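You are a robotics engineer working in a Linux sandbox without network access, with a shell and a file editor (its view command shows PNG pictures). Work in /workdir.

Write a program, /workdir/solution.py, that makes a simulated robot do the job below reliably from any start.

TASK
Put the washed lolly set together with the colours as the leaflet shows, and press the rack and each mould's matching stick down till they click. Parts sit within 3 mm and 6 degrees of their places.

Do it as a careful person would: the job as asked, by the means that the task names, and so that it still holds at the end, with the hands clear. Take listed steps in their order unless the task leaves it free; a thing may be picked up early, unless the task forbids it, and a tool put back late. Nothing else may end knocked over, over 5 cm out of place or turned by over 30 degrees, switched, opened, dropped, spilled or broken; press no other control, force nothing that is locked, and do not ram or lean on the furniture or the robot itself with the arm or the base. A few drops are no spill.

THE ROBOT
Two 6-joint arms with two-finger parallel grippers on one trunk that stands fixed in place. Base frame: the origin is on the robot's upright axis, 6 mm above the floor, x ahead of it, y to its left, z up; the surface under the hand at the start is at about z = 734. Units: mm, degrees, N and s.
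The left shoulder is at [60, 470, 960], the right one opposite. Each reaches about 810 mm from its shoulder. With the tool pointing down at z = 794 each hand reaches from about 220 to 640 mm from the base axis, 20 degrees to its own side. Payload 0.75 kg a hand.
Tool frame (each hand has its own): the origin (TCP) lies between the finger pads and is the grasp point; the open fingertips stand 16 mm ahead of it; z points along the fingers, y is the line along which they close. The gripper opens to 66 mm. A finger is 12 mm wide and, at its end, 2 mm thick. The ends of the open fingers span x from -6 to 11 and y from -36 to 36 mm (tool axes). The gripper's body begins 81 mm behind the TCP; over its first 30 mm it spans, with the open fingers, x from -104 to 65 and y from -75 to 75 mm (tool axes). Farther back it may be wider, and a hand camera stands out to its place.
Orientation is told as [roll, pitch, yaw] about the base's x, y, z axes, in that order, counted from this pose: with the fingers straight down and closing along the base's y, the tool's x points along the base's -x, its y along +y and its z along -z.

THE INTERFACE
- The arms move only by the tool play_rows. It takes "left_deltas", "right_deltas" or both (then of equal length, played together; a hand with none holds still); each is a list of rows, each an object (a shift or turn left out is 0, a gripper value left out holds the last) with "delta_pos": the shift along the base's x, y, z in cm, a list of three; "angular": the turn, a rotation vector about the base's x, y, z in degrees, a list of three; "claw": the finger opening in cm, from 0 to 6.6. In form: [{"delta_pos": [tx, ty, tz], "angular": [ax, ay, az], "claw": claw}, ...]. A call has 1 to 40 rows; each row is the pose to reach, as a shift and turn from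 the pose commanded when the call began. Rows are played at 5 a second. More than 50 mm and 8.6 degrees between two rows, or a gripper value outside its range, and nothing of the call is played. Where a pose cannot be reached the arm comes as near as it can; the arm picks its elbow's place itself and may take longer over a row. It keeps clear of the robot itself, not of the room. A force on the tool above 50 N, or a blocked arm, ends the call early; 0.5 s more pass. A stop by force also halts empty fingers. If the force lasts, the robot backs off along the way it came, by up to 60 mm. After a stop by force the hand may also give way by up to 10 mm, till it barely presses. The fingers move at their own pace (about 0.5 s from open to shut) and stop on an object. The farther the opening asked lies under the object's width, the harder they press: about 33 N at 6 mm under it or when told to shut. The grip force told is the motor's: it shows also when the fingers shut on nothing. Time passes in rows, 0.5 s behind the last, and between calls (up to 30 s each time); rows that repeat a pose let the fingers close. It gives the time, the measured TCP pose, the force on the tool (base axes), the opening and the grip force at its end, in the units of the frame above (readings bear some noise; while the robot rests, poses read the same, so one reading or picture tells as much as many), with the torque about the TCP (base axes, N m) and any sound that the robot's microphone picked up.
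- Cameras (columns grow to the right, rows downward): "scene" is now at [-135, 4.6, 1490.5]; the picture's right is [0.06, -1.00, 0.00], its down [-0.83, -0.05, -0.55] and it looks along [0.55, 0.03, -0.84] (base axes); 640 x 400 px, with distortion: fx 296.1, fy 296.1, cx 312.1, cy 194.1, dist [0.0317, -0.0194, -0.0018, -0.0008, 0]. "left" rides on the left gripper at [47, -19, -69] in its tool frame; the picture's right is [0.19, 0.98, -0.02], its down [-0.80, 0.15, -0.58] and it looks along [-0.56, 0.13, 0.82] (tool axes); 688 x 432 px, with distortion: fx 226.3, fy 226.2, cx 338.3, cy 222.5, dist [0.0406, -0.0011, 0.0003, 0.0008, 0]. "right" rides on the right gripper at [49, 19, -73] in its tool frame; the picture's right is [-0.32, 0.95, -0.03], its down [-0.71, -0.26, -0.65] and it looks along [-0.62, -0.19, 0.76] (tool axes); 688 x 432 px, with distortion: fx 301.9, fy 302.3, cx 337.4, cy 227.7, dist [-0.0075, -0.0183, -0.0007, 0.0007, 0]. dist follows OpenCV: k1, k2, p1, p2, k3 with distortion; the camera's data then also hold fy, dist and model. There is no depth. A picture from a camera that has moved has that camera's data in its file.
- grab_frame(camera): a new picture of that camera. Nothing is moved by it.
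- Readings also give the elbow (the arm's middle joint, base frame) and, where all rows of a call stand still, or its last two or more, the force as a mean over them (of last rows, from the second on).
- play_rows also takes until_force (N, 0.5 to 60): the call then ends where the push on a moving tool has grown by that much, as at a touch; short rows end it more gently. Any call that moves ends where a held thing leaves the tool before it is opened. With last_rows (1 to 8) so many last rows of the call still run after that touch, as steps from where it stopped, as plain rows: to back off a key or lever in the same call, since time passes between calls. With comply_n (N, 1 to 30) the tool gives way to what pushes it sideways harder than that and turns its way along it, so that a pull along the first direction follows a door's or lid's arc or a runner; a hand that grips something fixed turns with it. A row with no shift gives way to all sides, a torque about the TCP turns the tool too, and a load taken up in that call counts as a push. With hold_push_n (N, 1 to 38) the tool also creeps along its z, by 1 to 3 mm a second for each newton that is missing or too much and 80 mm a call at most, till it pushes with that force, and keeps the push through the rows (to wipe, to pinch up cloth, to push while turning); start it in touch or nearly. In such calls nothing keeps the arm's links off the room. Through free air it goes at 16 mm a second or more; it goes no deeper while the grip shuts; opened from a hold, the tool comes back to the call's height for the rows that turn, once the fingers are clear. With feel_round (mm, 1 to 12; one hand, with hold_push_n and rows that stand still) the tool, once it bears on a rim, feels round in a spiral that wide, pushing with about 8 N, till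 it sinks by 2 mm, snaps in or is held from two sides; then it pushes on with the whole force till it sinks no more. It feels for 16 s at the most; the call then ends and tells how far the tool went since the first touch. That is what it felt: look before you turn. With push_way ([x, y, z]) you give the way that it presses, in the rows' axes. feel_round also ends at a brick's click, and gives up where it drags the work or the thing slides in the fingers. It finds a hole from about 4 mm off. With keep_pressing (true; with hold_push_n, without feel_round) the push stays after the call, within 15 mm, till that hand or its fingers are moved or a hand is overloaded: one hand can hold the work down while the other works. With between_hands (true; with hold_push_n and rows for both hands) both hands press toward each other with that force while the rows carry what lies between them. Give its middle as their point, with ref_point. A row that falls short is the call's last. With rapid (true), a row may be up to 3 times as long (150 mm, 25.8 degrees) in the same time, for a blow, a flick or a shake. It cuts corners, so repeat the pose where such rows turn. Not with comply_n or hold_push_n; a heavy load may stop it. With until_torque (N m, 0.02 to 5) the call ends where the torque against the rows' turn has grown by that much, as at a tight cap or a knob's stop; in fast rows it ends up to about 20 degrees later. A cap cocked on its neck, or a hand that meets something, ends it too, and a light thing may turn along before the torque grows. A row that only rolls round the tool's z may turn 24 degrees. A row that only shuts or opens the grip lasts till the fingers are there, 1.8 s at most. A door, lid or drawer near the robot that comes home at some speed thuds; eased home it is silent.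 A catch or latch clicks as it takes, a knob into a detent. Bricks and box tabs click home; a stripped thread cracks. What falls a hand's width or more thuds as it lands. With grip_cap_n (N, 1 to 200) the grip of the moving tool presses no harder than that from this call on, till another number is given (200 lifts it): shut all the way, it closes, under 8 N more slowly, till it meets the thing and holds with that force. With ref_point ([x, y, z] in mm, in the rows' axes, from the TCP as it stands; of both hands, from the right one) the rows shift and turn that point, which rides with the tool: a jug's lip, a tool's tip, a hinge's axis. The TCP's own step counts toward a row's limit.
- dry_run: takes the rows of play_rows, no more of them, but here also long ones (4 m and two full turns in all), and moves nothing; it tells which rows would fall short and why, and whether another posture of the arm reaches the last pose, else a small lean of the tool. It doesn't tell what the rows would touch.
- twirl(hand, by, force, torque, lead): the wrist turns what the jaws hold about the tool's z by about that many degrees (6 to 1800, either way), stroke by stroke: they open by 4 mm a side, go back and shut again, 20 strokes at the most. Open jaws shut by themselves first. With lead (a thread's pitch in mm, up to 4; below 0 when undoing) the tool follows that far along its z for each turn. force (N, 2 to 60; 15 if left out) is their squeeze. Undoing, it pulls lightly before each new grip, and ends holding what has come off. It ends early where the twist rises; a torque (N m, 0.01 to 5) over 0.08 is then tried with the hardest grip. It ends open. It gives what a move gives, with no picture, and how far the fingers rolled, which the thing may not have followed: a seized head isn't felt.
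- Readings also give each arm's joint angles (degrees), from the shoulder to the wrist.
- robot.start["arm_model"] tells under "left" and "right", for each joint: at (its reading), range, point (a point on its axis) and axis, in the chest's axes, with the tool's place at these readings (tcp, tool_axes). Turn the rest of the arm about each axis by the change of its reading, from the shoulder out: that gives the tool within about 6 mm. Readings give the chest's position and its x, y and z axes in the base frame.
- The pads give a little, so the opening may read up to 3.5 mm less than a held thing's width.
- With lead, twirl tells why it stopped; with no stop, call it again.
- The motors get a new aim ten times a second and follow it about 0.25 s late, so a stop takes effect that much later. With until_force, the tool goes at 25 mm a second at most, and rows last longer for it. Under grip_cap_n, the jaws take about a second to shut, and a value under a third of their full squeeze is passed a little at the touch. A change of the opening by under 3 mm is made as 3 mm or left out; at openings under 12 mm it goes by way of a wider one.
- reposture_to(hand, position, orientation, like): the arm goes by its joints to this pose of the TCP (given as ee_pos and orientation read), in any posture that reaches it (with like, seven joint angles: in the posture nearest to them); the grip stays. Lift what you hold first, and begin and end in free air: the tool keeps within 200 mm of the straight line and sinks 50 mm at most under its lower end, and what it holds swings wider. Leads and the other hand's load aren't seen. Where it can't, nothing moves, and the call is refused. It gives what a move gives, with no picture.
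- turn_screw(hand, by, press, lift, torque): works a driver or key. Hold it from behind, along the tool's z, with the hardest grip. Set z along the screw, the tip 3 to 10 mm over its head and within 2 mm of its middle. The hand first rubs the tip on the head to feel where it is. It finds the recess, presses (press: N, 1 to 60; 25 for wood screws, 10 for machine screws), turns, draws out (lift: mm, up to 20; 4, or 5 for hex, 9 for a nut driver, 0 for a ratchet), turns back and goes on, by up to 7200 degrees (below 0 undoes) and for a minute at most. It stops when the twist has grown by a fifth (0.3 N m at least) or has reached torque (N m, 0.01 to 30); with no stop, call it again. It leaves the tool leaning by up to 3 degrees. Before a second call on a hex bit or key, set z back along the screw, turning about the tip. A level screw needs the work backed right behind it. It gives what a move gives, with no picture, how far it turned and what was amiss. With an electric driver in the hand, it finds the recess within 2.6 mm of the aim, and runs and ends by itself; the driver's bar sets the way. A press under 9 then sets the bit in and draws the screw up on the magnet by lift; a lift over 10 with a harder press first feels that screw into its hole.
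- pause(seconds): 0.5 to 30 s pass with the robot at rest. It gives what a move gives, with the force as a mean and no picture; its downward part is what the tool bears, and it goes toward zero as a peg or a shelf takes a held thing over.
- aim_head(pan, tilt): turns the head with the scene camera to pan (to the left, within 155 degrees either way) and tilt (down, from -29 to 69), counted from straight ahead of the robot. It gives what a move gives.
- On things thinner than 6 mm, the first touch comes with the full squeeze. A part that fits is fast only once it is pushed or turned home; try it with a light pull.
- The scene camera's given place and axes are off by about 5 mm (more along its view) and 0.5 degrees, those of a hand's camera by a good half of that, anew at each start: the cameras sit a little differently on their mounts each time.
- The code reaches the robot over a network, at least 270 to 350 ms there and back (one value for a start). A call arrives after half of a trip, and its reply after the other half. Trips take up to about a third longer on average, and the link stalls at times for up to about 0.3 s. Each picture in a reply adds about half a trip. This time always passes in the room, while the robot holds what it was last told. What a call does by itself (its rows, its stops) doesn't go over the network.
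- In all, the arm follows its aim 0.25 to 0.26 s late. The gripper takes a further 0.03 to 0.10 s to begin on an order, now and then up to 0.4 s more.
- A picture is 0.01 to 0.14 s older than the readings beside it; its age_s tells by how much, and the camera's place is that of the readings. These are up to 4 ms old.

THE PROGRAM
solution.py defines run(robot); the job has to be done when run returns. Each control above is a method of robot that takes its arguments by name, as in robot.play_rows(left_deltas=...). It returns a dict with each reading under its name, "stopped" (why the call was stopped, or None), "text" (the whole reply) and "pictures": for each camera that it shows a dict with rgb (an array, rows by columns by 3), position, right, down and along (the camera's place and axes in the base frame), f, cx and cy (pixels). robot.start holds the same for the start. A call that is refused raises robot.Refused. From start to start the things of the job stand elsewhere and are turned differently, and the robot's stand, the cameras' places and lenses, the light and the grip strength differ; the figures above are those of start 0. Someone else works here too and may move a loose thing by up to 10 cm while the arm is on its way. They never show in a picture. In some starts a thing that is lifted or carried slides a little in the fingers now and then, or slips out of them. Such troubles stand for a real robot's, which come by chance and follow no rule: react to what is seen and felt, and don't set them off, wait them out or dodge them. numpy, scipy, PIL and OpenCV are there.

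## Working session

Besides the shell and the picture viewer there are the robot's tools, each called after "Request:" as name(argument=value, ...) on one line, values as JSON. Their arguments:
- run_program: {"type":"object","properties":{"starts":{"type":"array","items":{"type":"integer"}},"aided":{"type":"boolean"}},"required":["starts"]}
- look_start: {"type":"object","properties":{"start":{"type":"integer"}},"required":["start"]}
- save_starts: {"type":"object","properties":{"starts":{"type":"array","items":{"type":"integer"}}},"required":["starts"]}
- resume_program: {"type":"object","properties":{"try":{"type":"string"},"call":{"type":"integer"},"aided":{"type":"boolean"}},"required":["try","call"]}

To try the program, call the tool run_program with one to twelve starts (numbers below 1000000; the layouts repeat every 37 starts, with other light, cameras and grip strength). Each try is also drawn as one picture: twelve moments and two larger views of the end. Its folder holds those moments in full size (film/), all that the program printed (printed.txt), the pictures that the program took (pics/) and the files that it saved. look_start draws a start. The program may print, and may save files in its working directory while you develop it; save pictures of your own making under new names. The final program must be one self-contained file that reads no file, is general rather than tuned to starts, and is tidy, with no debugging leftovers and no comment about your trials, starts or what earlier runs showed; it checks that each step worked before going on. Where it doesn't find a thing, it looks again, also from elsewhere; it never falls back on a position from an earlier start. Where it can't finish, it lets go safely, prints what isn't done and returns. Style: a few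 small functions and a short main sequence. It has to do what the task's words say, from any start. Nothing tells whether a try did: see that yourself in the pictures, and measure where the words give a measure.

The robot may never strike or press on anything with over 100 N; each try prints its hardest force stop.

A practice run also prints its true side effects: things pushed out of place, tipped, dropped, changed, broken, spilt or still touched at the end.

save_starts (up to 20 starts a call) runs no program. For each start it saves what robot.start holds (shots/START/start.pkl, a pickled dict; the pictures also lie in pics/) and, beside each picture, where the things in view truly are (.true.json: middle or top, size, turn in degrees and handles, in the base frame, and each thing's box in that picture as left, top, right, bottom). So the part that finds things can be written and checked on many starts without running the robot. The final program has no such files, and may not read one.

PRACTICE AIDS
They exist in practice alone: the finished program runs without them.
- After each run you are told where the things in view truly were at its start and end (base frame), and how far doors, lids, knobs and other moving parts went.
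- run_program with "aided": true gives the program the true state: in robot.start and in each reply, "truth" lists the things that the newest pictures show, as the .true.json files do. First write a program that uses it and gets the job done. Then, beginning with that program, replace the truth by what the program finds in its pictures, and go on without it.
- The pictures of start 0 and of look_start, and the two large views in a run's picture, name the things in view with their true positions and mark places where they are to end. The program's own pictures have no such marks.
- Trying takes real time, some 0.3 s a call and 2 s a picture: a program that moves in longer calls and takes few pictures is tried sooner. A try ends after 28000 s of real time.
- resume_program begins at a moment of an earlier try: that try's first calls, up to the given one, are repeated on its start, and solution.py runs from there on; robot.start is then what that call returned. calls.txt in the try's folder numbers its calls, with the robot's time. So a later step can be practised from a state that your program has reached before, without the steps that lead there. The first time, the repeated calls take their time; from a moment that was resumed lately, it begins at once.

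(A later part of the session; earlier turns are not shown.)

```bash
cd /workdir && wc -l solution.py && cp old/final_v10.py solution.py && for d in runs/039_start*; do cmp solution.py $d/solution.py && echo "$d identical: $(tail -1 $d/printed.txt)"; done; wc -l solution.py; python3 -c "import solution; print(callable(solution.run))"
python3 - <<'EOF'
import numpy as np
c=np.array([369,-5.]); a=np.radians(-1); R=np.array([[np.cos(a),-np.sin(a)],[np.sin(a),np.cos(a)]])
for n,p in dict(purple=(339,57),yellow=(339,-4),red=(338,-65),blue=(400,55),orange=(399,-6),green=(398,-65)).items():
    print(n, np.round(R.T@(np.array(p)-c),1))
print('stand moved', round(np.hypot(564-369,-166+5)))
EOF
grep -H . runs/039_start*/printed.txt | grep -v "put together"
```

```text
7 solution.py
runs/039_start2022 identical: The lolly set is put together.
runs/039_start2023 identical: The lolly set is put together.
runs/039_start2025 identical: The lolly set is put together.
runs/039_start2026 identical: The lolly set is put together.
runs/039_start2027 identical: The lolly set is put together.
runs/039_start2028 identical: The lolly set is put together.
runs/039_start2030 identical: The lolly set is put together.
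runs/039_start2031 identical: The lolly set is put together.
runs/039_start2032 identical: The lolly set is put together.
runs/039_start2034 identical: The lolly set is put together.
runs/039_start2035 identical: The lolly set is put together.
runs/039_start2036 identical: The lolly set is put together.
1924 solution.py
True
purple [-31.1  61.5]
yellow [-30.    0.5]
red [-29.9 -60.5]
blue [29.9 60.5]
orange [30.  -0.5]
green [ 30.  -59.5]
stand moved 253
runs/039_start2023/printed.txt:the green stick is not where it was
runs/039_start2027/printed.txt:the orange stick is not where it was
runs/039_start2028/printed.txt:the left arm stopped: stopped in row 2 (left hand): the held thing left the tool; the commanded pose is now the measured one
runs/039_start2031/printed.txt:the yellow mould is not where it was
runs/039_start2032/printed.txt:the red stick can't be pressed as it lies
runs/039_start2034/printed.txt:the red mould is not where it was
runs/039_start2034/printed.txt:the blue stick can't be pressed as it lies
runs/039_start2035/printed.txt:the green mould is not where it was
runs/039_start2036/printed.txt:the orange stick is not where it was
```

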